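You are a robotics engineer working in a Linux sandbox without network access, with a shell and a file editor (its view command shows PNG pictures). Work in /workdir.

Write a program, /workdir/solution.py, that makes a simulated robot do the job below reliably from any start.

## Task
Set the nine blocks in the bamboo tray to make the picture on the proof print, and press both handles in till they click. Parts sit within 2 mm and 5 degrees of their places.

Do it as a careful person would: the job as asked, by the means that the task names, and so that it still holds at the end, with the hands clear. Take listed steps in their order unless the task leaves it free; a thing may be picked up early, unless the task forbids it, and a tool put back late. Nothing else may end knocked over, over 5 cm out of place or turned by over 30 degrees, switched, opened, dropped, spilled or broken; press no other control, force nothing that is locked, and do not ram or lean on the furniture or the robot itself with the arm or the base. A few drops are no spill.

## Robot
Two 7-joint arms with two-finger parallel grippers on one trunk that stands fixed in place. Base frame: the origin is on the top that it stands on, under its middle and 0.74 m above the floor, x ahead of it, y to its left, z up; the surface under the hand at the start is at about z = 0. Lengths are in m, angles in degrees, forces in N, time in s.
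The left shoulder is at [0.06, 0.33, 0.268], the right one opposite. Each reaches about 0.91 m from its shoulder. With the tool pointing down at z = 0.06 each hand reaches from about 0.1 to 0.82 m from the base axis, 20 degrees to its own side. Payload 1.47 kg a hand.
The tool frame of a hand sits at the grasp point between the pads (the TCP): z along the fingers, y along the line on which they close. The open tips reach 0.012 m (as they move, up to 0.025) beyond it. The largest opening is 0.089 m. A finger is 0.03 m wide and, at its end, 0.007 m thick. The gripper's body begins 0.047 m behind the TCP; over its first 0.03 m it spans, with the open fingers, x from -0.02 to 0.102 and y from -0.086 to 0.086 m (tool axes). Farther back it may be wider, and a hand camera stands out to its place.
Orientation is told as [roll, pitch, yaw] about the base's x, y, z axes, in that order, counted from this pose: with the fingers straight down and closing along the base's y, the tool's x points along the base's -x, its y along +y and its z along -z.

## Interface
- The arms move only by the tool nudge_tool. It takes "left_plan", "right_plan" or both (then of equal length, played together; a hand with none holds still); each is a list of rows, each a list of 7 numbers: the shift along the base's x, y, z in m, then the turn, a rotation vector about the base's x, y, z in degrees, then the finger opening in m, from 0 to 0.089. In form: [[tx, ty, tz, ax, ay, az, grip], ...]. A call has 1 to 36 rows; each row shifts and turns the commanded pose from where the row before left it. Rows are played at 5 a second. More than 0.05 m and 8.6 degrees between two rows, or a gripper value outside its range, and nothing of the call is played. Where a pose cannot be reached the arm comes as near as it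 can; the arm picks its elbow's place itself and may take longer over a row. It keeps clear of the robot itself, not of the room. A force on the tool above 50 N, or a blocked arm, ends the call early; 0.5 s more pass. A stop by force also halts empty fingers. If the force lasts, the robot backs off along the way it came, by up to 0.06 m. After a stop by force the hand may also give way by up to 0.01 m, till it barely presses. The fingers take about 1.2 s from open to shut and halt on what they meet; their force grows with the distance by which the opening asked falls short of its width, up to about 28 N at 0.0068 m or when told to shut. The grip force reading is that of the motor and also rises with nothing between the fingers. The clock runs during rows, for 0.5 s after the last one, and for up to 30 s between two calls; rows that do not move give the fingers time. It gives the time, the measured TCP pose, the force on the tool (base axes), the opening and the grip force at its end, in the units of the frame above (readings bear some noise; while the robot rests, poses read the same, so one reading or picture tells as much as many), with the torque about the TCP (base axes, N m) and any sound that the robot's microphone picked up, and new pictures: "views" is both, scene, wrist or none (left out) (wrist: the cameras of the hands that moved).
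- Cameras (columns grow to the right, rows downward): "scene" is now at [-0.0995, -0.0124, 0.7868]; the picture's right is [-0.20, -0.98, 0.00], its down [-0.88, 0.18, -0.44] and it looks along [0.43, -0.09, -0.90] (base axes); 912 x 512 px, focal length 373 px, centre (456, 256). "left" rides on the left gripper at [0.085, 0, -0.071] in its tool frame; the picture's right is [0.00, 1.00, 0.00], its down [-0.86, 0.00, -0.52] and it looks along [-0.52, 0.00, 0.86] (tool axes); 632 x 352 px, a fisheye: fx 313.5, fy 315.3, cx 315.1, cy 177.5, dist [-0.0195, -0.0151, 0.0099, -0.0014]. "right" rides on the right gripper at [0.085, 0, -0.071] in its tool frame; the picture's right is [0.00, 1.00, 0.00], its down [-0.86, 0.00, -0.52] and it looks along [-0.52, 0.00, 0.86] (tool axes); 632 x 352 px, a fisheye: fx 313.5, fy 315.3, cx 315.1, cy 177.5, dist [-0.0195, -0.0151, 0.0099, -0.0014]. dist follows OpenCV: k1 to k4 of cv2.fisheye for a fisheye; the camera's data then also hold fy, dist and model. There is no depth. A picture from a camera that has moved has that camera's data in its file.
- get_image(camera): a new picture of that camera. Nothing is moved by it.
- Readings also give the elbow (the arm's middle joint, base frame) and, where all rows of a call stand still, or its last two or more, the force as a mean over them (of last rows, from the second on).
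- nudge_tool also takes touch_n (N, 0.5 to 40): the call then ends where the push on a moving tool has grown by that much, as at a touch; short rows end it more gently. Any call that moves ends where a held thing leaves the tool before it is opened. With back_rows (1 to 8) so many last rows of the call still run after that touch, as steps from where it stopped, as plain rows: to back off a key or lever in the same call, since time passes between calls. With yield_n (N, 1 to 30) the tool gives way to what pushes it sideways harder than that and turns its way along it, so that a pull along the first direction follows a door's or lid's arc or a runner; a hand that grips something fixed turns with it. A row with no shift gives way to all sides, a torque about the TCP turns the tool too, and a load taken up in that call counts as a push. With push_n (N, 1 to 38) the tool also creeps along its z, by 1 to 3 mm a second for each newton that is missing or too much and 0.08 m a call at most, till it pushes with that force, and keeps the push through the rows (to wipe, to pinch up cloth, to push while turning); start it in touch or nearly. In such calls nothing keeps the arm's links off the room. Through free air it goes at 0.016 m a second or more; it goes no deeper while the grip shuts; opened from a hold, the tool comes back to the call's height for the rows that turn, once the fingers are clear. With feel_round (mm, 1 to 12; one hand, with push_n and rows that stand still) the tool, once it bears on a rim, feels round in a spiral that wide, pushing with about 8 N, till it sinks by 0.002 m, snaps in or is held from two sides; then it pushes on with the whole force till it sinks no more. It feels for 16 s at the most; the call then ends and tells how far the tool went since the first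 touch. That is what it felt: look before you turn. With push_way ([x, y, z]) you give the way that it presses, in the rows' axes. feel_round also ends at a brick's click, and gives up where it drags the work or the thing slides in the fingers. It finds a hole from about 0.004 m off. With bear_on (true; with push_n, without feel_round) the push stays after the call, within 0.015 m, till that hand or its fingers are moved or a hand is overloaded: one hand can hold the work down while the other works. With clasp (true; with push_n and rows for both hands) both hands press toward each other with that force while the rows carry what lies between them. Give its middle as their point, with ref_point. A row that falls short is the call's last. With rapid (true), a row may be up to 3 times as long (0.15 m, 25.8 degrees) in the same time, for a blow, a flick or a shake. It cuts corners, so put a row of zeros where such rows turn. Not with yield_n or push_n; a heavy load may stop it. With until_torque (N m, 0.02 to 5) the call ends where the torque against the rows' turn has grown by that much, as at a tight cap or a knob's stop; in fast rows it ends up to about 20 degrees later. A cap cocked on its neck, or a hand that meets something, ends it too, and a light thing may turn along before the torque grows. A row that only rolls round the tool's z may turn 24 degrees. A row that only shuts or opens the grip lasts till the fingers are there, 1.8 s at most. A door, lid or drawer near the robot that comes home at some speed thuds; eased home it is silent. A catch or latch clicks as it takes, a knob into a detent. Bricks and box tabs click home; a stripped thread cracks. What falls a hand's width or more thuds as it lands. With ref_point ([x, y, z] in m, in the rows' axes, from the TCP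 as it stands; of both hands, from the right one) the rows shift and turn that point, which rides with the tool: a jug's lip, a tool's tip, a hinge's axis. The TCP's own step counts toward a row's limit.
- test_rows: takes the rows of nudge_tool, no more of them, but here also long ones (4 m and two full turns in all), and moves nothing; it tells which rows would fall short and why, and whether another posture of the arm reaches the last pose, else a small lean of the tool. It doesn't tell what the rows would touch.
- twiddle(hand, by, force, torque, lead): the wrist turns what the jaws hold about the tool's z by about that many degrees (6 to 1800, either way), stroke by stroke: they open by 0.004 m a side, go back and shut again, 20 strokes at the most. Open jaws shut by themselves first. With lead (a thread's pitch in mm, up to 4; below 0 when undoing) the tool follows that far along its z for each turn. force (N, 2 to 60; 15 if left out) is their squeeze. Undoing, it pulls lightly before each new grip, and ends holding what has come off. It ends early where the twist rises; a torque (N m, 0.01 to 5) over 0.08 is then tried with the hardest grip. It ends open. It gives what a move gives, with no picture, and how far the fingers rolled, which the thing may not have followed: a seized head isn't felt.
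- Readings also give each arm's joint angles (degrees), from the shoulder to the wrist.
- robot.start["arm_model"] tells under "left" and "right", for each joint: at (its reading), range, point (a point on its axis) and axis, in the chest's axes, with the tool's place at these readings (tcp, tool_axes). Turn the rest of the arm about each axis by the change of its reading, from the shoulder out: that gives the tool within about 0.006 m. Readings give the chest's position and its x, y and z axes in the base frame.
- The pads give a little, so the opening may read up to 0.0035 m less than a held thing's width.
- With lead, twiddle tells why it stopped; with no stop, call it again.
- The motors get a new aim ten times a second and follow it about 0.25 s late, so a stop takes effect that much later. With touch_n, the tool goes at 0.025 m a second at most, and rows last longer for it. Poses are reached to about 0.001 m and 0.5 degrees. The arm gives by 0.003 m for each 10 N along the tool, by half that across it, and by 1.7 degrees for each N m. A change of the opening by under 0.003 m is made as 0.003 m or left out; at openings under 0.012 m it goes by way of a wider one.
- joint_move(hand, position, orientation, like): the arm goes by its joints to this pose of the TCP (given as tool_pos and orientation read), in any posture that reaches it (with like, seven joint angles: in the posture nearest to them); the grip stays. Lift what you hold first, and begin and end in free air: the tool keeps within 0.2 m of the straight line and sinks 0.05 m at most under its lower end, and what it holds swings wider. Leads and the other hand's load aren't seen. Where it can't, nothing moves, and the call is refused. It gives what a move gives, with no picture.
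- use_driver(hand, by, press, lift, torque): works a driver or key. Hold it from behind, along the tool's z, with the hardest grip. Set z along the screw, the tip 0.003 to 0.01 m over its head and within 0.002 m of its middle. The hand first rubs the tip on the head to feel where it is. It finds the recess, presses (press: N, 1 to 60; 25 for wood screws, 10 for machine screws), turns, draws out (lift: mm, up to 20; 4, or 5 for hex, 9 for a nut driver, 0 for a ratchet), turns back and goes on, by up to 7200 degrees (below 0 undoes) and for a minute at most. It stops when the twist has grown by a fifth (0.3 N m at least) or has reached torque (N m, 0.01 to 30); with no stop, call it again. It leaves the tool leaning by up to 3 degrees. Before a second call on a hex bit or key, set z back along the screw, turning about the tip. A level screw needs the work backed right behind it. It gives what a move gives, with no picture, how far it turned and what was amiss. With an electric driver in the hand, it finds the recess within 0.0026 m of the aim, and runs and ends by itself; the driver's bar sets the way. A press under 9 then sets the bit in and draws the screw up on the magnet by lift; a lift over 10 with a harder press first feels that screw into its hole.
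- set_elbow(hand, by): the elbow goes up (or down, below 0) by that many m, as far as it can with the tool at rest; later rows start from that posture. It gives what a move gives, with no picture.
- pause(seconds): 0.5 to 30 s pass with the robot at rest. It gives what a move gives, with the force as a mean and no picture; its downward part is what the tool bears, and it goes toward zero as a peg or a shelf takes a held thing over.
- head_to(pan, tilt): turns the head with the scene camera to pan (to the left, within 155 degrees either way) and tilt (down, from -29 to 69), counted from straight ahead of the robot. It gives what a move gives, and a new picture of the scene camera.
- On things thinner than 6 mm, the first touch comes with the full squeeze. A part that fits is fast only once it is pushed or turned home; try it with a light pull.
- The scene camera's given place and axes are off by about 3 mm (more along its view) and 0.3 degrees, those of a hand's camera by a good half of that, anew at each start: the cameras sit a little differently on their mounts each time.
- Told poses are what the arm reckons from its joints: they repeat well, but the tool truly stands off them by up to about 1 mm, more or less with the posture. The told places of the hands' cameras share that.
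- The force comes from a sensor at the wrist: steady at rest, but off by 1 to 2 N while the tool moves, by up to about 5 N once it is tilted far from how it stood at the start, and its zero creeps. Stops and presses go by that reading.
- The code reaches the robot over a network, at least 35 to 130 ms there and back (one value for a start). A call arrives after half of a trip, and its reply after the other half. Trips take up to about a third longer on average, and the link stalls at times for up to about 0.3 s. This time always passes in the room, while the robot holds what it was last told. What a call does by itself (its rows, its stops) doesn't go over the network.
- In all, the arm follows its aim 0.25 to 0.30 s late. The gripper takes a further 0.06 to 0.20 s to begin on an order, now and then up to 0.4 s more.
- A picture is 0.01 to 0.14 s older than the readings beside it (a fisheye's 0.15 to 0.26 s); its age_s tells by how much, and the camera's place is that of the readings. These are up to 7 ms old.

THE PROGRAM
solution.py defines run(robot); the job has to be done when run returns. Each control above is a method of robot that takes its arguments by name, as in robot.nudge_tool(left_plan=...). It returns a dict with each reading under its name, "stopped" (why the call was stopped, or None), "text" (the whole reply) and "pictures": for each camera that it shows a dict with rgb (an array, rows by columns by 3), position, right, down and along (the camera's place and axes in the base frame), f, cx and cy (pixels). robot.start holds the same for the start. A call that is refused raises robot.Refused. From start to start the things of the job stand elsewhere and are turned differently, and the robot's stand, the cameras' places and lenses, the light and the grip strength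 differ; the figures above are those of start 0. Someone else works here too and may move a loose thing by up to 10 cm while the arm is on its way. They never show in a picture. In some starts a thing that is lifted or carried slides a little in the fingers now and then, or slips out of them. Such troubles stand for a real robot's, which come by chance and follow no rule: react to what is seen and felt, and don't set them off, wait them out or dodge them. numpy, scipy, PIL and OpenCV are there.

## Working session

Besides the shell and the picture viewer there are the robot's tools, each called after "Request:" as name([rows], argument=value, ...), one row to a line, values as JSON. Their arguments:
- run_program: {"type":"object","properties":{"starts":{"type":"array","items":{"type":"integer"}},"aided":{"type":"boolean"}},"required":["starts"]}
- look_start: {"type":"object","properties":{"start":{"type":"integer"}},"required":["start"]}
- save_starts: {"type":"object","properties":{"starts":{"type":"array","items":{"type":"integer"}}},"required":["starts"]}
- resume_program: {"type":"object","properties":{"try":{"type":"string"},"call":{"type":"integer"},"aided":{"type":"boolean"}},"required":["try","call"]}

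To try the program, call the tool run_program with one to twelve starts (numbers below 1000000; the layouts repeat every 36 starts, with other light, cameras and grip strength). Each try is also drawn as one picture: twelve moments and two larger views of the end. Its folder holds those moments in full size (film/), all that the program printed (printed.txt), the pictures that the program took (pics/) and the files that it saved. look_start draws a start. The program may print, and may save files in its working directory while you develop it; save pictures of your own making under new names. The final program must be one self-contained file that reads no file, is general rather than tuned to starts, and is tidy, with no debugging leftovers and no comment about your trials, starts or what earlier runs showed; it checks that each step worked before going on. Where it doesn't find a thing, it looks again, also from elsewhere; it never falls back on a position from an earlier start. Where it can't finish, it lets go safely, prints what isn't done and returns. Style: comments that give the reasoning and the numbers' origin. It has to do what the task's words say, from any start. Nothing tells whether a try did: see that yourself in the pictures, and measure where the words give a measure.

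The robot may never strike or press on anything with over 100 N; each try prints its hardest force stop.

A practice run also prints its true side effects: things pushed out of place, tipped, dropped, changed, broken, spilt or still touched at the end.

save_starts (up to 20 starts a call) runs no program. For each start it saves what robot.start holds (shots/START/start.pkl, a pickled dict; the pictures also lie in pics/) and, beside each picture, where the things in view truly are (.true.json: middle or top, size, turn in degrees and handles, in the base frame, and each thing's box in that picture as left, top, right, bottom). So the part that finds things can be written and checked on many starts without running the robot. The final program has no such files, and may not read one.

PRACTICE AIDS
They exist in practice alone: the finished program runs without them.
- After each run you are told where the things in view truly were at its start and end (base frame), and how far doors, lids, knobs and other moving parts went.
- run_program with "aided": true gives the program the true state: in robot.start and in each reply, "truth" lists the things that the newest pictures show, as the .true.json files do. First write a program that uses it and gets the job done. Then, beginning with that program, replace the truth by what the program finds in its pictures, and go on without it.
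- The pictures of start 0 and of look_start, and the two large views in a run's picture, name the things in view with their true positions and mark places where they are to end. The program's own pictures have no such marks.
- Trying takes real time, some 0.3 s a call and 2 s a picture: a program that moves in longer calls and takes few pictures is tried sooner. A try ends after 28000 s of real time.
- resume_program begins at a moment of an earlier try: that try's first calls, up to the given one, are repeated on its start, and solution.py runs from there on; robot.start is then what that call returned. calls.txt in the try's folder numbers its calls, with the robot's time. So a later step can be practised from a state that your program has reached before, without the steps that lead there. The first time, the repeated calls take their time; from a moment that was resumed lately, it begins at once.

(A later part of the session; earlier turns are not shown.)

```bash
cd /workdir && cat src/p2_vision.py
```

```text
# ------------------------------------------------------------------------------------------
# Pictures
# ------------------------------------------------------------------------------------------
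CELL = .002                  # m a pixel in the top views that are searched
WOOD = np.array([.21, -.30])             # the table's log(red / green) and log(blue / green)
BRIGHTER = np.ones(3) / np.sqrt(3)
FAR = .0016                  # m a pixel: a block is then 29 pixels wide, the least that tells it;
SHARP = .0012                # and a part that doesn't show within this is not there


def chroma(rgb):
    """log(red / green) and log(blue / green), so shade drops out. The 8 calms dark pixels."""
    return np.log((rgb[..., ::2] + 8) / (rgb[..., 1:2] + 8))


def ramp(value, low, high):
    """0 at low and 1 at high: a soft threshold."""
    return np.clip((value - low) / (high - low), 0, 1).astype(np.float32)


def vividness(rgb):
    """0 for the colours of board, walls, table and tray, which lie on one line of chroma from
    bluish grey to bamboo; 1 for paint that is well off that line."""
    return ramp(np.linalg.norm(off_line(chroma(rgb), (-.08, .12), (.28, -.52)), axis=-1), .09, .22)


def off_line(points, a, b):
    way = np.subtract(b, a)
    return points - a - np.clip((points - a) @ way / (way @ way), 0, 1)[..., None] * way


def brownness(rgb):
    """1 for the handles' red brown, which lies a little to the red side of that line."""
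    red, blue = chroma(rgb).transpose(2, 0, 1)
    off = red + .7 * blue
    return ramp(off, .03, .11) * ramp(off, .40, .30) * ramp(red, .05, .12)


def blurred(image, sigma):
    return cv2.GaussianBlur(image, (0, 0), sigma)


def white_balance(rgb):
    """Gains that give the table, the commonest colour near WOOD, its usual colour."""
    rgb = blurred(np.float32(rgb), 1)[::3, ::3]
    colours, wood = chroma(rgb[rgb[..., 1] > 50]), WOOD
    for radius in (.15, .1, .06, .04, .04):
        near = colours[np.linalg.norm(colours - wood, axis=1) < radius]
        wood = np.median(near, 0) if len(near) else wood
    return np.exp(np.insert(WOOD - wood, 1, 0))


class View:
    """A picture from a hand's fisheye camera, with the parts of the robot that block its sight."""

    def __init__(self, picture, gains=(1, 1, 1), offset=(0, 0, 0), blocked=Solids()):
        self.rgb = blurred(picture['rgb'] * np.float32(gains), .6)
        axes = np.transpose([picture[name] for name in ('right', 'down', 'along')])
        self.pose = pose(picture['position'], axes) @ pose(offset)
        self.blocked = blocked
        self.focal = np.float32([picture['f'], picture['fy']])
        # OpenCV counts from a pixel's middle, the camera's data from its corner.
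        self.centre = np.float32([picture['cx'], picture['cy']]) - .5
        self.bend = np.float32([*picture['dist'][::-1], 1])

    @property
    def eye(self):
        return self.pose[:3, 3]

    def changed(self, **attributes):
        view = copy.copy(self)
        vars(view).pop('handles_alone', None)
        vars(view).update(attributes)
        return view

    def handles_alone(self):
        """This view with red brown black and all else white; shadows don't show in it. The
        nearer it is, the more of the grain can be blurred away."""
        calm = blurred(self.rgb, np.clip(.21 / self.eye[2], .7, 1.4))
        return self.changed(rgb=np.dstack([255 * (1 - blurred(brownness(calm), .8))] * 3))

    def project(self, points):
        """Column and row of each point, by the model of cv2.fisheye."""
        c = np.float32((points - self.eye) @ self.pose[:3, :3])
        radius = np.hypot(c[..., 0], c[..., 1]) + np.float32(1e-9)
        angle = np.arctan2(radius, c[..., 2])
        stretch = angle * np.polyval(self.bend, np.minimum(angle, 1.5) ** 2) / radius
        return self.centre + self.focal * stretch[..., None] * c[..., :2]

    def frames(self, points):
        """Which points lie in the picture, whose corners outside the image circle are black."""
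        uv, size = self.project(points), np.array(self.rgb.shape[1::-1])
        return ((uv > 3) & (uv < size - 4)).all(-1) & (
            np.linalg.norm(uv - self.centre, axis=-1) < size[0] / 2 - 6)

    def sees(self, points, others=Solids()):
        return self.frames(points) & ~(self.blocked + others).hide(self.eye, points)

    def sample(self, points, image=None):
        """The image's values at points (rows, columns, 3)."""
        image = self.rgb if image is None else image
        return cv2.remap(image, self.project(points), None, cv2.INTER_LINEAR)

    def pixel(self, points):
        """The size of a pixel, in m, at the distance of the points."""
        return np.linalg.norm(points - self.eye, axis=-1) / self.focal[0]

    def blur(self, point):
        """The length of a pixel on a level face at that point."""
        return self.pixel(point) / max(unit(self.eye - point)[2], .1)

    def at_height(self, point, z):
        """The point at height z that is seen in line with the given one."""
        return self.eye + (point - self.eye) * (z - self.eye[2]) / (point[2] - self.eye[2])


class TopView:
    """A view redrawn on a level plane: rows run along y, columns along x."""

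    def __init__(self, view, z, others):
        reach = np.clip(2.2 * view.eye[2], .35, .5)         # beyond that the view is too slanted
        steps = np.arange(-reach, reach, CELL)
        self.points = np.dstack([*np.meshgrid(view.eye[0] + steps, view.eye[1] + steps),
                                 np.full((len(steps),) * 2, z)])
        coarse = self.points[2::4, 2::4]
        seen = view.sees(coarse.reshape(-1, 3), others).reshape(coarse.shape[:2])
        seen &= np.linalg.norm(coarse[..., :2] - view.eye[:2], axis=-1) < reach
        seen = cv2.resize(np.uint8(seen), (len(steps),) * 2, interpolation=cv2.INTER_NEAREST)
        x, y, w, h = cv2.boundingRect(seen) if seen.any() else (0, 0, 8, 8)
        self.points, self.seen = self.points[y:y + h, x:x + w], seen[y:y + h, x:x + w]
        smooth = blurred(view.rgb, .4 * CELL * view.focal[0] / view.eye[2])
        self.rgb = view.sample(self.points, smooth)

    def relative_light(self):
        """Brightness as a share of what is usual within some 6 cm."""
        light = self.rgb.mean(-1)
        usual = np.median(light[self.seen > 0]) if self.seen.any() else 1
        light = np.where(self.seen, light, usual)
        return light / cv2.medianBlur(np.uint8(np.clip(light, 1, 255)), 61)

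    def edge_field(self):
        """Edges as vectors of twice their angle, so that their sign doesn't matter. Their
        length levels off for steps over a tenth, which wood grain doesn't reach."""
        gy, gx = np.gradient(np.log(self.rgb + 8), axis=(0, 1))
        field = np.dstack([(gx ** 2 - gy ** 2).sum(-1), (2 * gx * gy).sum(-1)])
        return blurred(field / ((gx ** 2 + gy ** 2).sum(-1, keepdims=True) + .06 ** 2), 1.2)

    def peaks(self, feature, stencil, yaws, count, spacing):
        """The level poses at which a stencil matches a feature image best, with their scores.
        stencil(yaw) gives a square image."""
        inner = cv2.erode(self.seen, np.ones((3, 3)))
        feature = np.float32(np.atleast_3d(feature) * inner[..., None])
        feature = cv2.copyMakeBorder(feature, *[len(stencil(0)) // 2] * 4, cv2.BORDER_CONSTANT)
        scores = np.array([cv2.matchTemplate(feature, np.float32(stencil(yaw)), cv2.TM_CCORR)
                           for yaw in yaws])
        best, which = scores.max(0), scores.argmax(0)
        found = []
        for _ in range(count):
            _, score, _, (column, row) = cv2.minMaxLoc(best)
            found.append((score, flat(*self.points[row, column], yaws[which[row, column]])))
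            cv2.circle(best, (column, row), int(spacing / CELL), 0, -1)
        return found


def stencil_points(reach, yaw):
    """The cells of a square stencil, in the frame of a thing that is turned by yaw."""
    steps = np.arange(-int(reach / CELL), int(reach / CELL) + 1) * CELL
    x, y = np.meshgrid(steps, steps)
    return apply(turn(Z, -yaw), np.dstack([x, y, 0 * x]))


def contrast_stencil(inside, around):
    return inside / inside.sum() - around / around.sum()


# ------------------------------------------------------------------------------------------
# Things, and how their edges are fitted to pictures
# ------------------------------------------------------------------------------------------
SIDES = X, Y, -X, -Y


def marks(points, facing, across, step=(0, 0, 0), beyond=(0, 0, 0)):
    """Points on edges, as (n, 5, 3): the point; the normal of its face; the way across the edge
    within that face; the colour step that way (zero if not known); and the normal of the face
    beyond, where the edge is a box's."""
    return np.stack(np.broadcast_arrays(points, facing, across, step, beyond), 1).astype(float)


def along_edge(middle, way, half, spacing):
    """Points along an edge, short of its ends, where other edges would disturb them."""
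    half -= min(.003, half / 3)
    return middle + np.linspace(-half, half, int(2 * half / spacing) + 2)[:, None] * way


def level_edge(middle, across, half, spacing):
    return along_edge(middle, np.cross(across, Z), half, spacing)


def box_marks(middle, half, spacing, step=(0, 0, 0)):
    found = []
    for facing, across in itertools.product(np.vstack([np.eye(3), -np.eye(3)]), repeat=2):
        way = np.cross(facing, across)
        if way.any():
            points = along_edge(middle + (facing + across) * half, way, np.abs(way) @ half, spacing)
            found.append(marks(points, facing, across, step, across))
    return np.vstack(found)


def hole_marks(x):
    outward = np.array([apply(turn(Z, angle), X) for angle in range(0, 360, 30)])
    return np.vstack([marks(middle + HOLE_R * outward, Z, outward, BRIGHTER)
                      for middle in lattice((-x, x), (-HOLE_Y, HOLE_Y), [0])])


class Thing:
    """boxes and marks are in the thing's own frame; pose is None until it is found. Each kind
    has guesses, which searches a view for it, and check, which fits one pose and returns it
    with its quality (0 to 1) and the share of the thing that is in sight."""
    rounding = 0.            # the radius of its edges
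    heart = np.zeros(3)      # the middle of its bulk
    sure, kept = .65, .6     # the quality that counts as a find, and as seen again where it was

    def __init__(self, name, boxes, edge_marks):
        self.name, self.boxes, self.marks = name, boxes, edge_marks
        self.pose = self.seen_in = self.in_hand = None
        self.seat = None             # its pose in the tray's frame, once it sits there
        self.missing = True          # not yet found, or not where it was last seen
        self.blur = np.inf           # that of the view which the pose is from
        self.outline = dots(np.vstack([
            apply(at, lattice(*(np.linspace(-h, h, min(int(h / .005), 10) + 2) for h in half)))
            for at, half in boxes]))

    def solids(self, grown=0., T=None):
        return Solids(moved_boxes(self.pose if T is None else T,
                                  [(at, half + grown) for at, half in self.boxes]))

    def settled(self, T, view, supports, most=None):
        """One picture gives distance less well than direction: so slide the thing along the
        line of sight to the lowest place that its supports allow. That is by 14 pixels' worth
        at most, about what an error of 2 pixels in a block's width makes in its distance."""
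        most = most or 14 * view.pixel(T[:3, 3])
        poses = np.array([pose(view.at_height(T[:3, 3], z), T[:3, :3])
                          for z in T[2, 3] + np.arange(-most, most, .0005)])
        lowest = np.argmax(supports.headroom(apply(poses, self.outline[:, :3])) > -.0003)
        return poses[lowest] if lowest else T

    def showing(self, T, eye):
        """The marks that face the eye. Where a box shows the face beyond as a mere sliver,
        its two edges can't be told apart, and only the outer one is kept."""
        to_eye = unit(apply(inv(T), eye) - self.marks[:, 0])
        facing, beyond = (self.marks[:, 1] * to_eye).sum(1), (self.marks[:, 4] * to_eye).sum(1)
        inner = np.where(beyond > 0, np.minimum(facing, beyond) > .25, facing > .15)
        return np.where(beyond < 0, facing > 0, inner)

    def sightlines(self, T, view, chosen):
        """The marks' points, and the directions across and along them as the view sees them."""
        points = apply(T, chosen[:, 0])
        facing, across = (chosen[:, k] @ T[:3, :3].T for k in (1, 2))
        way = np.cross(facing, across)
        side = unit(np.cross(points - view.eye, way))
        side *= np.sign((side * across).sum(1, keepdims=True))
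        return points + self.rounding * side, side, way

    def visible(self, T, view, others):
        """The marks that are in sight with 2 pixels to either side, and how many face the eye."""
        chosen = self.marks[self.showing(T, view.eye)]
        points, side, _ = self.sightlines(T, view, chosen)
        beside = 2 * side * view.pixel(points)[:, None]
        in_sight = view.sees(points + beside, others) & view.sees(points - beside, others)
        return chosen[in_sight], len(chosen)

    def edge_offsets(self, T, view, chosen, reach):
        """How many pixels off each mark the picture's edge lies, and how strong it is (its
        step per pixel as a share of the brightness). Near edges are favoured."""
        points, side, way = self.sightlines(T, view, chosen)
        pixel = view.pixel(points)[:, None, None]
        steps = np.arange(-reach - 2, reach + 3)
        across = points[:, None] + pixel * steps[:, None] * side[:, None]
        colours = sum(view.sample(across + k * pixel * way[:, None]) for k in (-1.5, 0, 1.5))
        change = (colours[:, 2:] - colours[:, :-2]) / 2 / (colours.mean((1, 2), keepdims=True) + 60)
        step = chosen[:, None, 3]
        strength = np.where(step.any(-1), (change * step).sum(-1), np.linalg.norm(change, axis=-1))
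        before, here, after = strength[:, :-2], strength[:, 1:-1], strength[:, 2:]
        crest = (here >= before) & (here > after) & (here > 0)
        best = np.argmax(crest * np.sqrt(np.abs(here)) * np.exp(-(steps[2:-2] / reach) ** 2), 1)
        each = np.arange(len(best))
        before, here, after, crest = (a[each, best] for a in (before, here, after, crest))
        offset = best - reach + (after - before) / (2 * np.maximum(2 * here - before - after, 1e-9))
        return np.where(crest, offset, 0), crest * here, points, side / pixel[:, 0]

    def fit(self, T, views, others, spread, reach=.005, axes=np.eye(3)):
        """Move T until the marks lie on the pictures' edges: least squares in which far edges
        count little, with a search that narrows from reach to 2 pixels. spread is how far T may
        be off, along (m) and about (degrees) the axes. Returns the pose, the share of the
< truncated lines 296-455 >
...eturn [T for _, T in sorted(found, key=lambda entry: -entry[0])[:3]]

    def check(self, T, view, others, supports, reach):
        T, support, shown = self.fit(T, [view], others, (.02, .02, .002, .5, .5, 8), 2 * reach)
        return T, support * ramp(shown, .15, .3), shown


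def face_points(count, half):
    """A grid on a square, in rows from its top; the outer 5 % are left out, as the print's
    lines cover them."""
    steps = ((np.arange(count) + .5) / count * 2 - 1) * .95 * half
    return np.dstack([*np.meshgrid(steps, -steps), np.zeros((count, count))])


def shifts(most, count):
    steps = np.linspace(-most, most, count)
    return np.array([pose(shift) for shift in lattice(steps, steps, [0])])


def signature(faces):
    """Unit vectors that say what faces (..., n, n, 3) look like. Half is their layout of hue,
    which glare leaves alone; half is their pattern, less smooth waves of white light."""
    n = faces.shape[-2]
    waves = unit(np.cos(np.pi * np.outer(range(n // 4), np.arange(n) + .5) / n))
    waves = np.float32(np.kron(waves, waves))
    colours = np.swapaxes(faces.reshape(*faces.shape[:-3], n * n, 3), -1, -2)
    hue = colours - colours.mean(-2, keepdims=True)
    pattern = colours - colours.mean(-1, keepdims=True)
    pattern = pattern - (pattern.mean(-2, keepdims=True) @ waves.T) @ waves
    halves = [unit(part.reshape(*faces.shape[:-3], -1)) for part in (hue, pattern)]
    return np.concatenate(halves, -1) * .5 ** .5


def drawing_marks(tile):
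    """Some 60 marks on the edges within a tile's drawing, as they lie on its block."""
    gy, gx = np.gradient(blurred(tile, 1.), axis=(0, 1))
    angle = np.arctan2(2 * (gx * gy).sum(-1), (gx ** 2 - gy ** 2).sum(-1)) / 2
    dx, dy = np.cos(angle), np.sin(angle)
    step = gx * dx[..., None] + gy * dy[..., None]
    strength = np.linalg.norm(step, axis=-1)
    x, y = np.meshgrid(*[np.arange(len(tile))] * 2)
    behind, ahead = (cv2.remap(strength, *np.float32([x + s * dx, y + s * dy]), cv2.INTER_LINEAR)
                     for s in (-1, 1))
    crest = (strength > np.maximum(behind, ahead)) & (strength > .06 * tile.mean())
    crest[:3] = crest[-3:] = crest[:, :3] = crest[:, -3:] = False
    found = marks(face_points(len(tile), FACE)[crest] + BLOCK[2] * Z, Z,
                  np.dstack([dx, -dy, 0 * dx])[crest], unit(step[crest]))
    return found[::len(found) // 60 + 1]


BLOCK_MARKS = box_marks(0 * Z, BLOCK - .0004, .003)      # its edges are slightly rounded
BLOCK_SPREAD = .01, .01, .006, 10, 10                    # it may lie on an edge of something


class Block(Thing):
    """One block, known by its tile of the print."""
    COARSE, FINE = 10, 24    # pixels across its face, for the search and for the check
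    width, depth = 2 * BLOCK[0], POCKET_DEPTH
    release = .052           # 3 mm a side, and the 7 mm of a finger, fit the 14 mm between blocks

    def __init__(self, row, column, tile):
        tile = np.float32(tile)
        super().__init__(f'block in row {row + 1}, column {column + 1}', [(pose(), BLOCK)],
                         np.vstack([BLOCK_MARKS, drawing_marks(tile)]))
        self.seats = [pose(((column - 1) * PITCH, (1 - row) * PITCH, BLOCK[2] - POCKET_DEPTH))]
        self.looks = {}
        for n in (self.COARSE, self.FINE):
            small = cv2.resize(blurred(tile, .35 * len(tile) / n), (n, n))
            # A block that is turned left by quarter turns shows its tile turned that way.
            self.looks[n] = signature(np.array([np.rot90(small, k) for k in range(4)]))

    @staticmethod
    def faces(view, poses, n):
        """What the view shows where the faces of blocks at these poses would be."""
        points = apply(poses, face_points(n, FACE).reshape(-1, 3) + BLOCK[2] * Z)
        image = blurred(view.rgb, .3 * 2 * BLOCK[0] / n / view.pixel(poses[0, :3, 3]))
        return signature(view.sample(points, image).reshape(-1, n, n, 3))

    def likeness(self, view, poses):
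        """For each pose: how like this block the view is there, turned by 0 to 3 quarters."""
        return self.faces(view, poses, self.FINE) @ self.looks[self.FINE].T

    def shows_at(self, T, view):
        """Is it there, to 1.5 mm, and the right way round?"""
        likeness = self.likeness(view, T @ shifts(.0015, 3)).max(0)
        return likeness.argmax() == 0 and likeness[0] > .75

    def check(self, T, view, others, supports, reach):
        """A round drawing looks much the same turned and shifted. So every quarter turn that
        comes near the best is fitted, each from its own best shift."""
        trials = T @ shifts(.0045, 7)
        rough, fits = self.likeness(view, trials), []
        for quarter in np.flatnonzero(rough.max(0) >= max(rough.max() - .12, min(rough.max(), .7))):
            T = trials[rough[:, quarter].argmax()] @ turn(Z, 90 * quarter)
            T, support, shown = self.fit(T, [view], others, (*BLOCK_SPREAD, 10), reach)
            likeness = self.likeness(view, T[None])[0]
            upright = likeness.argmax() == 0 and tilt(T[:3, 2]) < 70
            fits.append((T, min(support + .3, ramp(likeness[0], .45, 1)) * upright, shown))
        T, quality, shown = best_fit(fits)
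        return self.settled(T, view, supports), quality * ramp(shown, .4, .7), shown

    def fit_held(self, T, views, others, tool):
        """It may have slid farther than edges are looked for, so its face is matched first."""
        in_hand = inv(tool) @ T
        slides = lattice(np.linspace(-.0075, .0075, 11), [0], np.linspace(-.003, .009, 7),
                         [0], (-.2, -.1, 0, .1, .2), [0])
        trials = np.array([tool @ varied(in_hand, slide) for slide in slides])
        fit, matched = super().fit_held, trials[self.likeness(views[0], trials)[:, 0].argmax()]
        return best_fit(fit(start, views, others, tool) for start in (T, matched))


class Back(Thing):
    """Any block that has fallen on its face: a plain square. Its frame has +z on that back."""
    width, release, seats = Block.width, Block.release, []
    sure, kept = .82, .77    # higher, as it has no drawing to be known by

    def __init__(self):
        super().__init__('block that lies face down', [(pose(), BLOCK)], BLOCK_MARKS)

    @staticmethod
    def plainness(T, view, half):
        """1 if that square is painted or white, unlike an empty pocket, and has no step of
        colour in it, as every tile has; glare is smooth."""
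        face = view.sample(apply(T, face_points(14, half) + BLOCK[2] * Z),
                           blurred(view.rgb, .001 / view.pixel(T[:3, 3])))
        step = max(np.abs(np.diff(face, 2, axis)).max() for axis in (0, 1))
        painted = np.maximum(vividness(face), ramp(chroma(face)[..., 1], -.2, -.1)).mean()
        return ramp(step / (face.max(-1).mean() + 20), .2, .1) * ramp(painted, .5, .9)

    def guesses(self, view, patches):
        return [T @ turn(Z, yaw) for T in patches if self.plainness(T, view, .012) > .5
                for yaw in range(0, 90, 15)]

    def check(self, T, view, others, supports, reach):
        for share in (1.5, 1):
            T, support, shown = self.fit(T, [view], others, (*BLOCK_SPREAD, 15), share * reach)
        clear = tilt(T[:3, 2]) < 40 and view.blur(T[:3, 3]) < FAR
        quality = support * self.plainness(T, view, .02) * ramp(shown, .4, .7) * clear
        return self.settled(T, view, supports), quality, shown

    def fit_held(self, T, views, others, tool):
        """The other hand's camera sees it, and the two arms' errors add up to some 4 mm."""
        fit = super().fit_held
        return best_fit(fit(T @ shift, views, others, tool) for shift in shifts(.004, 3))


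def painted_patches(view, top, block, supports):
    """Level poses of blocks, at the patches of their size that are painted or white."""
    paint = np.maximum(vividness(top.rgb), ramp(top.relative_light(), 1.2, 1.4))
    radius = np.linalg.norm(stencil_points(.044, 0), axis=-1)
    stencil = contrast_stencil(radius < BLOCK[0], (radius > .034) & (radius < .044))
    return [block.settled(at @ pose(-BLOCK[2] * Z), view, supports, .03)
            for score, at in top.peaks(paint, lambda yaw: stencil, [0], 14, .035) if score > .15]


def block_guesses(view, patches, blocks):
    """Poses at which each of the blocks may be: the patches are matched with its tile at all
    turns, level and tipped as much as with one side on the board's edge."""
    tips = [pose()] + [turn(axis, 16) for axis in SIDES]
    trials = np.array([[pose(BLOCK[2] * Z) @ shift @ tip @ turn(Z, yaw) @ pose(-BLOCK[2] * Z)
                        for shift in shifts(.009, 7) for yaw in range(0, 90, 10)] for tip in tips])
    found = {block: [] for block in blocks}
    for at in patches:
        faces = Block.faces(view, at @ trials.reshape(-1, 4, 4), Block.COARSE)
        for block in blocks:
            likeness = (faces @ block.looks[Block.COARSE].T).reshape(len(tips), -1)
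            for tip, best in enumerate(likeness.argmax(1)):
                T = at @ trials[tip, best // 4] @ turn(Z, 90 * (best % 4))
                if likeness[tip, best] > .65:
                    found[block].append((likeness[tip, best], T))
    return {block: [T for _, T in sorted(found[block], key=lambda entry: -entry[0])[:5]]
            for block in blocks}


class Handle(Thing):
    """A dark brown bar on two posts; its light pegs hardly stand out from wood."""
    rounding, heart = .0015, BAR_AT
    sure, kept = .5, .36     # lower, as its quality is a product of two shares
    width, depth, release = 2 * BAR[0], PEG_LENGTH, .028

    def __init__(self, number):
        brown = [(BAR_AT, BAR)] + [(np.array([0, y, POST_Z]), POST) for y in (-HOLE_Y, HOLE_Y)]
        pegs = [((0, y, HANDLE_FOOT + PEG_LENGTH / 2), np.array([PEG_R, PEG_R, PEG_LENGTH / 2]))
                for y in (-HOLE_Y, HOLE_Y)]
        edges = [box_marks(middle, half - self.rounding, .003, BRIGHTER) for middle, half in brown]
        super().__init__(f'handle {number}', [(pose(at), half) for at, half in brown + pegs],
                         np.vstack(edges))
        self.seats = [flat(x, 0, POST[2] - POST_Z, yaw)
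                      for x in (-HOLE_X, HOLE_X) for yaw in (0, 180)]

    def showing(self, T, eye):
        """Only its outline shows: edges with the face beyond turned away, and no part behind."""
        eye = apply(inv(T), eye)
        points, facing, across, _, beyond = self.marks.transpose(1, 0, 2)
        ray = unit(points - eye)
        side = unit(facing * np.abs((across * ray).sum(1, keepdims=True))
                    + across * np.abs((facing * ray).sum(1, keepdims=True)))
        past = points + (self.rounding + .0015) * side
        return (((facing * ray).sum(1) < 0) & ((beyond * ray).sum(1) > 0)
                & ~Solids(self.boxes[:3]).hide(eye, eye + 2 * (past - eye)))

    def guesses(self, view, top):
        """Brown bars, each taken as a handle's at all the ways in which it can lie or stand."""
        def stencil(yaw):
            x, y, _ = np.abs(stencil_points(.070, yaw)).transpose(2, 0, 1)
            between_posts = (np.abs(x - .021) < .005) & (y < .028)
            past_ends = (x < .01) & (np.abs(y - .065) < .004)
            return contrast_stencil((x < BAR[0]) & (y < BAR[1]), between_posts | past_ends)

        brown, found = brownness(blurred(top.rgb, .7)), []
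        for score, at in top.peaks(brown, stencil, range(0, 180, 6), 4, .025):
            for roll in (90, -90, 0, 180) * (score > .25):
                T = pose(R=at[:3, :3]) @ turn(Y, roll) @ pose(-BAR_AT)
                height = BOARD[2] - apply(T, self.outline[:, :3])[:, 2].min()
                found.append(shifted(T, view.at_height(at[:3, 3], height)))
        return found

    def overlap(self, T, view, others):
        """How well the brown in the picture fills this outline and stays within it (0 to 1)."""
        ray = unit(T[:3, 3] - view.eye)
        across = unit(np.cross(ray, T[:3, 1]))
        grid = lattice(np.arange(-.04, .04, .002), np.arange(-.07, .07, .002))
        points = T[:3, 3] + grid @ [across, np.cross(across, ray)]
        points = points[view.sees(points, others)]
        inside, near, within = (
            Solids(self.solids(grown, T).boxes[:3]).hide(view.eye, 2 * points - view.eye)
            for grown in (-.001, .003, .02))
        if not inside.any():
            return 0.
        brown = ramp(view.handles_alone.sample(points[None])[0, :, 0], 200, 130)
        return brown[inside].sum() / (inside.sum() + brown[within & ~near].sum())

    def rested(self, T, view, supports):
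        """Its outline tells little of how it is tipped. But it either stands straight, or lies
        with its weight as low as what is under it allows."""
        along = unit(T[:3, 1] * [1, 1, 0])
        bar = pose(apply(T, BAR_AT), np.c_[np.cross(along, Z), along, Z])
        roll = 90 * round(np.degrees(np.arctan2(T[:3, 2] @ bar[:3, 0], T[2, 2])) / 90)
        tips = lattice(range(-14, 15, 2), range(-30, 31, 3) if abs(roll) == 90 else [0])
        turns = Rotation.from_euler('XY', tips + (0, roll), degrees=True).as_matrix()
        poses = bar @ stacked(0, turns) @ pose(-BAR_AT)
        sinks = supports.headroom(apply(poses, self.outline[:, :3]))
        weight_at = apply(poses, [.6 * BAR_AT])[:, 0, 2] - sinks
        return self.settled(poses[weight_at.argmin()], view, supports, .03)

    def support_at(self, T, views, others):
        return self.fit(T, views, others, (.0003, .0003, .0003, .3, .3, .3), .0015)[1]

    def fit_held(self, T, views, others, tool):
        """It may have swung about the finger tips, so its brown is looked for at several angles."""
        fit, tips = super().fit_held, tool @ pose(.018 * Z)
        brown = [view.handles_alone for view in views]
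        starts = [T] + [fit(tips @ turn(Y, swing) @ inv(tips) @ T, brown, others, tool, .008)[0]
                        for swing in (0, 6, -6, 12, -12)]
        return max((fit(start, views, others, tool, .002) for start in starts),
                   key=lambda found: found[1] * self.overlap(found[0], views[0], others))

    def check(self, T, view, others, supports, reach):
        T = self.settled(T, view, supports, .03)
        for share, tipped in ((2, 10), (1, 1)):
            spread = .01, .01, .001, tipped, tipped, 15
            T, _, _ = self.fit(T, [view.handles_alone], others, spread, share * reach)
            T = self.rested(T, view, supports)
        T, support, shown = self.fit(T, [view], others, (.003, .003, .0005, .5, .5, 5), .0015)
        # Seen from an end, one that stands looks just like one on its back, which is far rarer.
        likely = .8 if tilt(T[:3, 2]) > 150 else 1
        # Close up, its edges fade into its own shadow; but then its brown tells all the better.
        overlap = self.overlap(T, view, others)
        support = max(support, .6 * ramp(overlap, .75, .95))
        return T, likely * overlap * support * ramp(shown, .4, .7), shown
```

```bash
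cd /workdir && sed -n 290,460p src/p2_vision.py
```

```text
        return np.where(crest, offset, 0), crest * here, points, side / pixel[:, 0]

    def fit(self, T, views, others, spread, reach=.005, axes=np.eye(3)):
        """Move T until the marks lie on the pictures' edges: least squares in which far edges
        count little, with a search that narrows from reach to 2 pixels. spread is how far T may
        be off, along (m) and about (degrees) the axes. Returns the pose, the share of the
        visible marks that found their edge, and the share of the marks that are visible."""
        start = T
        prior = np.kron(np.eye(2), axes).T / np.r_[spread[:3], np.radians(spread[3:])][:, None]
        for k, share in enumerate((1, 1, .7, .5, .35, .25, 0, 0, 0)):
            if k % 3 == 0:
                chosen = [self.visible(T, view, others) for view in views]
                count = sum(len(found) for found, _ in chosen)
                if count < 12:
                    return start, 0., 0.
            rows, offsets, weights, scales = [], [], [], []
            for view, (found, _) in zip(views, chosen):
                if len(found):
                    pixel = np.median(view.pixel(apply(T, found[:, 0])))
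                    pixels = int(np.clip(share * reach / pixel, 2, 16))
                    offset, strength, points, side = self.edge_offsets(T, view, found, pixels)
                    rows.append(np.c_[side, np.cross(points - T[:3, 3], side)])
                    offsets.append(offset)
                    weights.append(ramp(strength, .02, .08))
                    scales.append(np.full(len(found), .3 * pixels))
            J, offset, weight, scale = (np.concatenate(a) for a in (rows, offsets, weights, scales))
            x = np.zeros(6)
            for _ in range(3):
                w = weight / (1 + ((offset - J @ x) / scale) ** 2) ** 2 / (1 + scale ** 2)
                x = np.linalg.solve((J.T * w) @ J + prior.T @ prior,
                                    (J.T * w) @ offset + prior.T @ prior @ difference(T, start))
            T = varied(T, x)
        found = ramp(weight, 0, .5) * np.exp(-((offset - J @ x) / 1.2) ** 2)
        return T, found.mean(), count / sum(facing for _, facing in chosen)

    def fit_held(self, T, views, others, tool, reach=.003):
        """Between the pads it can slide, and swing about the line on which they close."""
        return self.fit(T, views, others, (.005, .002, .002, .3, 5, .5), reach, tool[:3, :3])[:2]


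def best_fit(fits):
    """Of (pose, quality, ...), the one with the highest quality."""
    return max(fits, key=lambda fit: fit[1])


def mount_error(view, tool):
    """How far a camera sits off its told place, in its own axes. The open fingers show it:
    they are at a known place, and their outline is black on anything else."""
    edges = [((-.0141, .0444, -.006), Z, .016, -Y, -X), ((0, .0444, .0111), X, .012, -Y, Z),
             ((.0146, .0522, .003), Z, .007, X, Y), ((.0146, .0530, -.017), Z, .009, X, Y)]
    one = np.vstack([marks(along_edge(np.array(middle), way, half, .001), facing, across, BRIGHTER)
                     for middle, way, half, facing, across in edges])
    mirror = np.array([[1, -1, 1]] * 3 + [[1, 1, 1]] * 2)
    fingers = Thing('fingers', finger_boxes(OPEN), np.vstack([one, one * mirror]))
    outline = view.changed(rgb=np.minimum(view.rgb.max(-1, keepdims=True), 110).repeat(3, -1))
    T, support, _ = fingers.fit(tool, [outline], Solids(), (.003, .003, .003, .01, .01, .01), .006)
    return (tool - T)[:3, 3] @ view.pose[:3, :3] * (support > .6)


class Plate(Thing):
    """The tray or the board: it lies about level at a known height, and is known by its
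    outline, its holes and its log(blue / green)."""

    def __init__(self, name, boxes, edge_marks, height, lookalikes, blue):
        super().__init__(name, boxes, edge_marks)
        self.height, self.lookalikes, self.blue = height, lookalikes, blue
        self.own_marks = edge_marks
        self.cargo = []              # the boxes of what sits in it, in its own frame

    def fill(self, parts):
        """What sits in it hides some edges and shows others: a pocket's near rim stands out
        against a block's side."""
        self.cargo = [box for part in parts for box in part.solids(.0015, part.seat).boxes]
        filled = [part.seat[:3, 3] * (1, 1, 0) for part in parts if isinstance(part, Block)]
        self.marks = np.vstack([self.own_marks] + [
            marks(level_edge(middle + POCKET * outward, outward, POCKET, .01), Z, outward,
                  beyond=outward) for middle in filled for outward in SIDES])

    def showing(self, T, eye):
        beside = self.marks[:, 0] + .0012 * self.marks[:, 4]
        return super().showing(T, eye) & ~Solids(self.cargo).hide(apply(inv(T), eye), beside)

    def stencil(self, yaw):
        """Its upper edges within 0.16 m of its frame, as in TopView.edge_field."""
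        points, facing, across = (self.marks[:, k] @ turn(Z, yaw)[:3, :3].T for k in range(3))
        rim = int(.16 / CELL)
        cells = np.round(points[:, :2] / CELL).astype(int) + rim
        upper = (facing[:, 2] > .5) | (across[:, 2] > .5)
        upper &= ((cells >= 0) & (cells <= 2 * rim)).all(1)
        nx, ny, _ = (facing + across)[upper].T
        stencil = np.zeros((2 * rim + 1, 2 * rim + 1, 2))
        stencil[cells[upper, 1], cells[upper, 0]] = np.c_[nx ** 2 - ny ** 2, 2 * nx * ny]
        return stencil

    def guesses(self, view, top):
        """The best matches of its edges, and for the very best the poses that look much alike."""
        found = [pose(view.at_height(T[:3, 3], self.height), T[:3, :3])
                 for _, T in top.peaks(top.edge_field(), self.stencil, range(0, 360, 4), 3, .03)]
        return found + [found[0] @ change for change in self.lookalikes]

    def check(self, T, view, others, supports, reach):
        """Height and tilt are left a little free: they take up the camera's errors, too. A poor
        fit is tried again from round about, as a pocket's upper edge can pass for its lower one."""
        fits = []
        for shift in (0 * X, *SIDES):
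            rough, _, _ = self.fit(T @ pose(.004 * shift), [view], others,
                                   (.02, .02, .0005, .3, .3, 5), reach)
            fits.append(self.fit(rough, [view], others, (.01, .01, .002, 1.2, 1.2, 3), .003))
            if fits[-1][1] > .75 or fits[0][1] < .25:
                break
        T, support, shown = best_fit(fits)
        at, half = self.boxes[-1]
        points = apply(T @ at, lattice(*[np.linspace(-.9, .9, 31)] * 2, [1]) * half)
        points = points[view.sees(points, others + Solids(moved_boxes(T, self.cargo)))]
        if len(points) < 10 or shown < .1 or abs(T[2, 3] - self.height) > .008:
            return T, 0., shown
        coloured = np.mean(np.abs(chroma(view.sample(points[None]))[..., 1] - self.blue) < .2)
        return T, support * ramp(coloured, .2, .4), shown


def make_tray():
    """The pockets' walls are darker than the faces over and under them. Of the tray's outline
    only the top face's counts: the lower edges can't be told from their shadow."""
    walls = [marks(level_edge(middle - POCKET * inward + (up - 1) * POCKET_DEPTH / 2 * Z,
                              inward, POCKET, .007), inward, up * Z, BRIGHTER)
             for middle in lattice(*[(-PITCH, 0, PITCH)] * 2, [0])
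             for inward in SIDES for up in (-1, 1)]
    rim = [marks(level_edge(TRAY * outward, outward, TRAY @ np.abs(np.cross(outward, Z)), .007),
                 Z, outward) for outward in SIDES]
    return Plate('tray', [(pose(-TRAY[2] * Z), TRAY)],
                 np.vstack([*walls, *rim, hole_marks(HOLE_X)]), TRAY_TOP,
                 lookalikes=[pose(PITCH * way) for way in SIDES], blue=-.40)


def make_board():
    parts = [(-HOLDER[2] * Z, HOLDER), (np.array([-HOLDER_AT, 0, BOARD[2] - HOLDER_TOP]), BOARD)]
    edges = [box_marks(*part, .007) for part in parts]
    return Plate('board', [(pose(middle), half) for middle, half in parts],
                 np.vstack([hole_marks(HOLDER_HOLE_X), *edges]), HOLDER_TOP,
                 lookalikes=[turn(Z, angle) for angle in (90, 180, 270)], blue=.06)


class Print(Thing):
    """The proof print: nine tiles, with white lines 2 mm wide between them and a white margin."""

    def __init__(self):
        lines = [marks(level_edge(at * across, across, 1.5 * TILE, .008), Z, across, BRIGHTER)
                 for across in SIDES for at in (-TILE / 2 - .001, TILE / 2 - .001, 1.5 * TILE)]
        # The box takes in the stand, which reaches 0.17 m behind the card's face.
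        box = pose((0, CARD_ABOVE, -.085)), np.array([CARD, CARD, .085])
        super().__init__('print', [box], np.vstack(lines))

    def guesses(self, view, top):
        """It stands ahead of the robot and faces it: try those places for paint within a margin."""
        paint = blurred(vividness(view.rgb), 2) - .5
        inner = lattice(*[np.linspace(-1.35, 1.35, 6) * TILE] * 2, [0])
        margin = np.vstack([level_edge(1.62 * TILE * across, across, 1.5 * TILE, .04)
                            for across in SIDES])
        places = lattice(np.arange(.3, .85, .01), np.arange(-.6, .6, .01), [PRINT_HEIGHT])
        found = []
        for yaw in range(-130, -49, 8):
            R = turn(Z, yaw) @ turn(X, PRINT_SLOPE)
            score = sum(sign * view.sample(places[:, None] + apply(R, points), paint).mean(1)
                        for sign, points in ((1, inner), (-1, margin)))
            found.append((score.max(), shifted(R, places[score.argmax()])))
        return [T for _, T in sorted(found, key=lambda entry: -entry[0])[:3]]

    def check(self, T, view, others, supports, reach):
        T, support, shown = self.fit(T, [view], others, (.02, .02, .002, .5, .5, 8), 2 * reach)
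        return T, support * ramp(shown, .15, .3), shown
```

```bash
cd /workdir && cat src/p4_scene.py
```

```text
# ------------------------------------------------------------------------------------------
# Keeping track of what lies where
# ------------------------------------------------------------------------------------------
TABLE = Solids([(pose((0, 0, -.5)), np.array([2, 2, .5]))])
# What a thing can rest on in the tray: the floors of pockets and holes, the ribs between the
# pockets, and the rims. Each is given as x, y, the height of its top, and half sizes in x and y.
TRAY_FLOORS = [(0, 0, -POCKET_DEPTH, .09, .09), (0, 0, -LOOSE_DEPTH, .12, .09)]
TRAY_RIBS = [rib for s in (-1, 1) for rib in (
    (s * PITCH / 2, 0, 0, .0045, .09), (0, s * PITCH / 2, 0, .09, .0045),
    (0, s * .091, 0, .12, .0055), (s * .0925, 0, 0, .007, .09), (s * HOLE_X, 0, 0, .013, .028))]
TRAY_SUPPORTS = [(pose((x, y, top - .005)), np.array([dx, dy, .005]))
                 for x, y, top, dx, dy in TRAY_FLOORS + TRAY_RIBS]
PARKED = np.array([.27, .36, .40])       # of the left hand: high, and over its own side
# Patches of the table that together take in all that the hands can reach, from right to left.
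PATCHES = [(.30, -.33), (.45, -.45), (.08, -.17), (.33, -.05), (.30, .22), (.08, .15), (.42, .36)]
MORE_PATCHES = [(.15, -.52), (.52, -.20), (.15, 0), (.50, .10), (.15, .45), (-.05, -.17),
                (-.05, .17)]


def tile_middle(row, column):
    return np.array([(column - 1) * TILE, (1 - row) * TILE, 0])


class Scene(Mover):
    def __init__(self, robot):
        super().__init__(robot)
        self.print, self.tray, self.board = Print(), make_tray(), make_board()
        self.tiles, self.handles, self.back = {}, [Handle(1), Handle(2)], Back()
        # Less the margins of note_walls, this is the room that the arms start in.
        self.table, self.walls = lattice((0, .5), (-.56, .56)), Solids()
        self.setbacks = []                   # (arm, tool pose) at which something went wrong
        self.chance = np.random.default_rng(0)               # makes each new try a little different
        self.gains, self.offsets, self.views = {}, {}, {}    # of each hand's camera
        for arm in self.arms:
            picture = robot.start['pictures'][arm.side]
            self.gains[arm] = white_balance(picture['rgb'])
            self.offsets[arm] = mount_error(View(picture), arm.tool)
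            self.take_in(arm, picture)

    @property
    def blocks(self):
        return [self.tiles[place] for place in sorted(self.tiles)]

    @property
    def things(self):
        return [self.print, self.tray, self.board, *self.blocks, *self.handles, self.back]

    # -- what is in the way ---------------------------------------------------------------
    def parts(self, *but):
        return sum((thing.solids() for thing in self.things
                    if thing.pose is not None and thing not in but), Solids())

    def screens(self, but=None):
        """What may hide a thing. The tray is taken smaller, so that it doesn't hide what touches
        it; what hides the tray from within is its own cargo."""
        return sum((thing.solids(-.004 * (thing is self.tray)) for thing in self.things
                    if not thing.missing and thing not in (but, self.board)
                    and (thing.seat is None or but is not self.tray)), Solids())

    def supports(self):
        """What things rest on, drawn in by the error of its place, and clear of the pegs' holes."""
        boxes = []
        if not self.board.missing:
            (holder, _), (board, _) = self.board.solids().boxes
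            boxes += [(holder, HOLDER - (.003, .026, 0)), (holder @ pose(-PEG_LENGTH * Z), HOLDER),
                      (board, BOARD - (.003, .003, 0))]
        if not self.tray.missing:
            boxes += moved_boxes(self.tray.pose, TRAY_SUPPORTS)
            boxes += [(block.pose, BLOCK - (.003, .003, 0)) for block in self.blocks
                      if block.seat is not None]
        return TABLE + Solids(boxes)

    def room(self, arm, other_parked=False):
        """All that stands higher than the parts, the other arm included. The robot keeps some
        35 mm between its arms of its own accord, so a planned way has to as well."""
        other = self.other(arm)
        room = TABLE + self.walls + MAST + Solids(balls=other.column_balls())
        if self.print.pose is not None:
            room += self.print.solids(.005)
        if other_parked and not self.parked(other):
            return room + Solids(balls=[*PARKED * (1, other.outward, 1) + .14 * Z, .13])
        room += other.solids(.035 - ARM_GAP)
        return room + other.load.solids() if other.load else room

    def own_screens(self, arm, T):
        """The parts of the robot that can block a camera's sight, with its tool at T."""
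        fingers = [(at, half + .002) for at, half in finger_boxes(arm.width)]
        linkage = finger_balls(arm.width)
        balls = [moved_balls(T, linkage[linkage[:, 3] > 0]),
                 self.left.column_balls(), self.right.column_balls()]
        return MAST + Solids(moved_boxes(T, fingers), np.vstack(balls))

    # -- pictures -------------------------------------------------------------------------
    def snap(self, arm):
        """A picture from where the hand is. It is up to 0.26 s old, hence the pause."""
        self.call('pause', seconds=.5)
        return self.take_in(arm, self.robot.get_image(camera=arm.side)['pictures'][arm.side])

    def take_in(self, arm, picture):
        blocked = (self.own_screens(arm, arm.tool) + self.other(arm).solids()
                   + Solids(balls=arm.arm_balls(arm.q)[0][0]))
        view = self.views[arm] = View(picture, self.gains[arm], self.offsets[arm], blocked)
        self.study(view)
        if view.eye[2] > .25:
            self.note_walls(view)
        return view

    def study(self, view):
        """Check all that should be in the picture, and search it for all that is missing."""
        @functools.cache
        def top():
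            """At about the height of a block's face on the board; drawn only for a search."""
            return TopView(view, .022, Solids() if self.print.missing else self.print.solids())

        for thing in (self.print, self.tray, self.board):
            if not self.follow(thing, view):
                self.choose(thing, view, thing.guesses(view, top()), .008)
        if self.board.missing:       # the parts' distance is told by what they lie on
            return
        lost = [block for block in self.blocks if not self.follow(block, view)]
        patches = painted_patches(view, top(), self.back, self.supports()) if lost else []
        for block, guesses in block_guesses(view, patches, lost).items():
            self.choose(block, view, guesses, .005)
        # A block that shows nowhere may lie on its face.
        wanted = any(block.missing for block in lost) or self.back.in_hand is not None
        if not (wanted and self.follow(self.back, view)):
            self.back.pose, self.back.missing = None, True
            self.choose(self.back, view, self.back.guesses(view, patches) if wanted else [], .005)
        for handle in [handle for handle in self.handles if not self.follow(handle, view)]:
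            self.choose(handle, view, handle.guesses(view, top()), .005)

    def follow(self, thing, view):
        """Fit a thing anew where it was; False if it has to be searched for."""
        if thing.seat is not None:
            thing.pose = self.tray.pose @ thing.seat
        if thing.seat is not None or thing.in_hand is not None:
            return True
        if thing.pose is None:
            return False
        outline = apply(thing.pose, thing.outline[:, :3])
        if view.pixel(thing.pose[:3, 3]) > FAR or not view.frames(outline).any():
            return not thing.missing
        T, quality, shown = self.check(thing, thing.pose, view, .004)
        if quality > thing.kept:
            self.accept(thing, T, view)
        elif thing in (self.print, self.board):      # kept clear of till they show elsewhere
            return shown < .4
        elif shown > .4 if thing is self.tray else shown > .8 and view.blur(T[:3, 3]) < SHARP:
            thing.missing = True
        return not thing.missing

    def check(self, thing, T, view, reach):
        return thing.check(T, view, self.screens(thing), self.supports(), reach)

    def choose(self, thing, view, guesses, reach):
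        """Take the best of the guesses, if it is good and no part like it is known to be there."""
        like = self.blocks if thing is self.back else self.handles if thing in self.handles else []
        taken = [apply(other.pose, other.heart) for other in like
                 if other is not thing and not other.missing]
        taken = view.project(np.reshape(taken, (-1, 3)))

        def good(T, quality, shown):
            heart = apply(T, thing.heart)
            gaps = np.linalg.norm(taken - view.project(heart), axis=1) * view.pixel(heart)
            near = view.pixel(T[:3, 3]) < FAR or thing is self.print
            return quality > thing.sure and shown > .25 and near and (gaps > .01).all()

        fits = [self.check(thing, T, view, reach) for T in guesses]
        if fits := [fit for fit in fits if good(*fit)]:
            self.accept(thing, best_fit(fits)[0], view)

    def accept(self, thing, T, view):
        """Take the pose over, unless it only repeats one from a much nearer view."""
        if thing is self.tray:
            # It looks the same both ways round: keep to one, at first the one that has the
            # picture's top away from the robot.
            upward = X if thing.pose is None else thing.pose[:3, 1]
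            T = T if T[:3, 1] @ upward >= 0 else T @ turn(Z, 180)
        if thing is self.board:
            T = levelled(T, HOLDER_TOP)
        large = thing in (self.print, self.tray, self.board)
        blur = view.pixel(T[:3, 3]) if large else view.blur(T[:3, 3])
        if blur < max(1.3 * thing.blur, .0009) or apart(T, thing.pose)[0] > 7 * blur:
            thing.pose, thing.blur = T, blur
        thing.missing, thing.seen_in = False, view

    def unread_tiles(self):
        return [place for place in itertools.product(range(3), repeat=2) if place not in self.tiles]

    def cut_tiles(self, view):
        """Learn each block's looks from its tile, where that is seen whole."""
        T, quality, _ = self.print.check(self.print.pose, view, Solids(), None, .004)
        for place in self.unread_tiles():
            points = apply(T, face_points(48, TILE / 2) + tile_middle(*place))
            if quality > self.print.kept and view.sees(points.reshape(-1, 3)).all():
                self.tiles[place] = Block(*place, view.sample(points))

    def note_walls(self, view):
        """Walls stand at the table's edges. So the arms keep over what has been seen to be
        table, within its nearest straight bounds to the right, ahead and to the left. They keep
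        short of those, since joint_move may stray from a planned way, the elbows most of all."""
        top = TopView(view, 0, self.screens())
        wood = (np.linalg.norm(chroma(blurred(top.rgb, 1)) - WOOD, axis=-1) < .08) & (top.seen > 0)
        wood = cv2.erode(np.uint8(wood), np.ones((5, 5)), borderValue=0) > 0
        points = np.vstack([self.table, top.points[wood][:, :2]])
        self.table, self.walls = cv2.convexHull(np.float32(points))[:, 0], Solids()
        for side, short in ((-90, .09), (0, .05), (90, .09)):
            frames = [flat(.25, .3 * np.sign(side), 0, side + angle) for angle in range(-15, 16)]
            extents = [((self.table - frame[:2, 3]) @ frame[:2, 0]).max() for frame in frames]
            wall = frames[np.argmin(extents)] @ pose((min(extents) - short + .5) * X)
            self.walls += Solids([(wall, np.array([.5, 2, 2]))])

    # -- getting about --------------------------------------------------------------------
    def shun(self, arm, T):
        """A cost for poses within some 3 cm and 14 degrees of a setback."""
        gaps = [apart(T, where) for which, where in self.setbacks if which is arm]
        return 400 * np.exp(-((np.reshape(gaps, (-1, 2)) / (.03, 14)) ** 2).sum(1)).sum()

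    def lowest(self, arm, T=None):
        return bottom(moved_balls(arm.tool if T is None else T, arm.hand_balls()))

    def lifted(self, arm, height):
        """The aim moved till the lowest point is that high, along the fingers if they are steep."""
        back = -arm.aim[:3, 2] if tilt(-arm.aim[:3, 2]) < 40 else Z
        return shifted(arm.aim, back * (height - self.lowest(arm)) / back[2])

    def rise(self, arm):
        """Draw the hand back, the way that its fingers point, till it is clear of the other
        hand and over all the parts."""
        other = self.other(arm)
        beside = other.solids() + (other.load.solids() if other.load else Solids())
        if beside.gap(moved_balls(arm.tool, arm.hand_balls())) < ARM_GAP:
            self.line(arm, arm.aim @ pose(-.07 * Z), .01, touch_n=15)
        if self.lowest(arm) < CRUISE - .005:
            self.line(arm, self.lifted(arm, CRUISE), .012)

    def go(self, arm, *poses, onward=lambda q: 0):
        """Bring the tool to the first pose, in a posture from which it can go on to the others.
        onward gives what postures will cost after that."""
        self.rise(arm)
        try:
            for tries in range(3):
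                room = self.room(arm)
                q, cost = arm.approach(poses, room, arm.hand_balls())
                if not len(q):
                    raise Trouble(f'the {arm.side} arm has no posture for it')
                cost += onward(q) + self.chance.uniform(0, 150 * tries, len(q))
                route = arm.route(q, cost, room)
                if len(route) == 2 and np.abs(route[1] - route[0]).max() < 15:
                    self.line(arm, poses[0])     # so short a way is as good as straight
                    break
                try:
                    self.swing(arm, route)
                    break
                except Trouble:
                    if tries == 2:
                        raise
            if apart(arm.tool, poses[0])[0] > .005:
                raise Trouble(f'the {arm.side} arm fell short')
        except Trouble:
            self.setbacks.append((arm, poses[0]))
            raise

    def parked(self, arm):
        return np.linalg.norm(arm.tool[:3, 3] - PARKED * (1, arm.outward, 1)) < .02

    def park(self, arm):
        if not self.parked(arm):
            self.rise(arm)
            room, hand, place = self.room(arm), arm.hand_balls(), PARKED * (1, arm.outward, 1)
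            poses = [flat(*place, yaw) @ pose(R=DOWN) for yaw in range(0, 360, 45)]
            costs = [arm.effort(*arm.postures(T, room, hand)) + self.shun(arm, T) for T in poses]
            self.go(arm, poses[np.argmin(costs)])

    def using(self, arm, point):
        """The cost of working there with this arm: the other one has to be parked, and a reach
        far across to its side is cramped."""
        return 80 * (not self.parked(self.other(arm))) + 800 * max(-arm.outward * point[1] - .05, 0)

    def viewpoints(self, arm, points, distance, directions):
        """The cost and the tool's pose for each view of the points from one of the directions."""
        middle, other = points.mean(0), self.other(arm)
        room, hand = self.room(arm, not other.load), arm.hand_balls()
        screens = Solids() if self.print.missing else self.print.solids(-.005)
        screens += other.solids() if other.load else Solids()
        for way, roll in itertools.product(directions, range(0, 360, 45)):
            right = unit(np.cross(Y, way))
            camera = pose(middle + distance * way, np.c_[right, np.cross(right, way), -way])
            # Aimed 8 degrees low, as the fingers fill the picture's lower part.
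            camera = camera @ turn(Z, roll) @ turn(X, -8)
            T = camera @ inv(MOUNT)
            balls = moved_balls(T, hand)
            if tilt(-T[:3, 2]) < 65 and room.gap(balls) > .02 and bottom(balls) > CRUISE:
                view = self.views[arm].changed(pose=camera, blocked=self.own_screens(arm, T))
                hidden = 1 - view.sees(points, screens).mean()
                yield (arm.effort(*arm.postures(T, room, hand)) + 1200 * hidden
                       + self.shun(arm, T) + self.using(arm, middle)), T

    def aim_camera(self, points, distance, directions):
        """Bring a free hand to where its camera sees the points, and return its arm; None if
        there is no such place. The next best places are much like the best, so they are skipped."""
        options = [(cost, arm, T) for arm in self.arms if not arm.load
                   for cost, T in self.viewpoints(arm, points, distance, directions)
                   if cost < np.inf]
        for _, arm, T in sorted(options, key=cost_of)[:12:4]:
            with contextlib.suppress(Trouble):
                if not self.other(arm).load:
                    self.park(self.other(arm))
                self.go(arm, T)
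                return arm
        return None

    def look_at(self, points, distance, directions=None):
        """Straight from above the lamps glare off the blocks, so a view leans by 22 degrees."""
        directions = directions or [
            apply(turn(Z, angle + self.chance.uniform(0, 60)) @ turn(Y, 22), Z)
            for angle in range(0, 360, 60)]
        arm = self.aim_camera(points, distance, directions)
        return arm and self.snap(arm)

    def look_over(self, x, y, distance=.33):
        return self.look_at(lattice(*[(-.07, 0, .07)] * 2, [.02]) + (x, y, 0), distance)

    def read_print(self):
        """Find the print and learn its tiles. The hands first go up to where they pass over it."""
        for arm in self.arms:
            self.line(arm, shifted(arm.tool, (.38 - arm.tool[2, 3]) * Z), .04)
        for angle, arm in itertools.product((0, 40, -80), self.arms):
            if self.print.missing:
                self.line(arm, pose(arm.aim[:3, 3], turn(Z, angle)[:3, :3] @ arm.aim[:3, :3]))
                self.snap(arm)
        corners = lattice(*[(-.6 * TILE, .6 * TILE)] * 2, [.002])
        for lean in (0, 15, -15, 0):
            if self.print.pose is not None and self.unread_tiles():
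                points = np.vstack([tile_middle(*place) + corners for place in self.unread_tiles()])
                facing = (self.print.pose @ turn(Y, lean))[:3, 2]
                if view := self.look_at(apply(self.print.pose, points), .34, [facing]):
                    self.cut_tiles(view)
        if self.unread_tiles():
            raise Trouble('the proof print could not be read')

    def survey(self):
        for x, y in PATCHES:
            self.look_over(x, y)

    def find(self, thing):
        """Look where it was, from far enough to take in 10 cm all round; then everywhere."""
        places = PATCHES + MORE_PATCHES
        if thing.pose is not None:
            last = thing.pose[:2, 3]
            places = [last, last] + sorted(places, key=lambda place: np.linalg.norm(place - last))
        for place in places:
            # A block may be the one that lies face down, which is found in the search for it.
            face_down = thing is self.back or thing in self.blocks and not self.back.missing
            if thing.missing and not face_down:
                self.look_over(*place, .3)
        return not thing.missing
```

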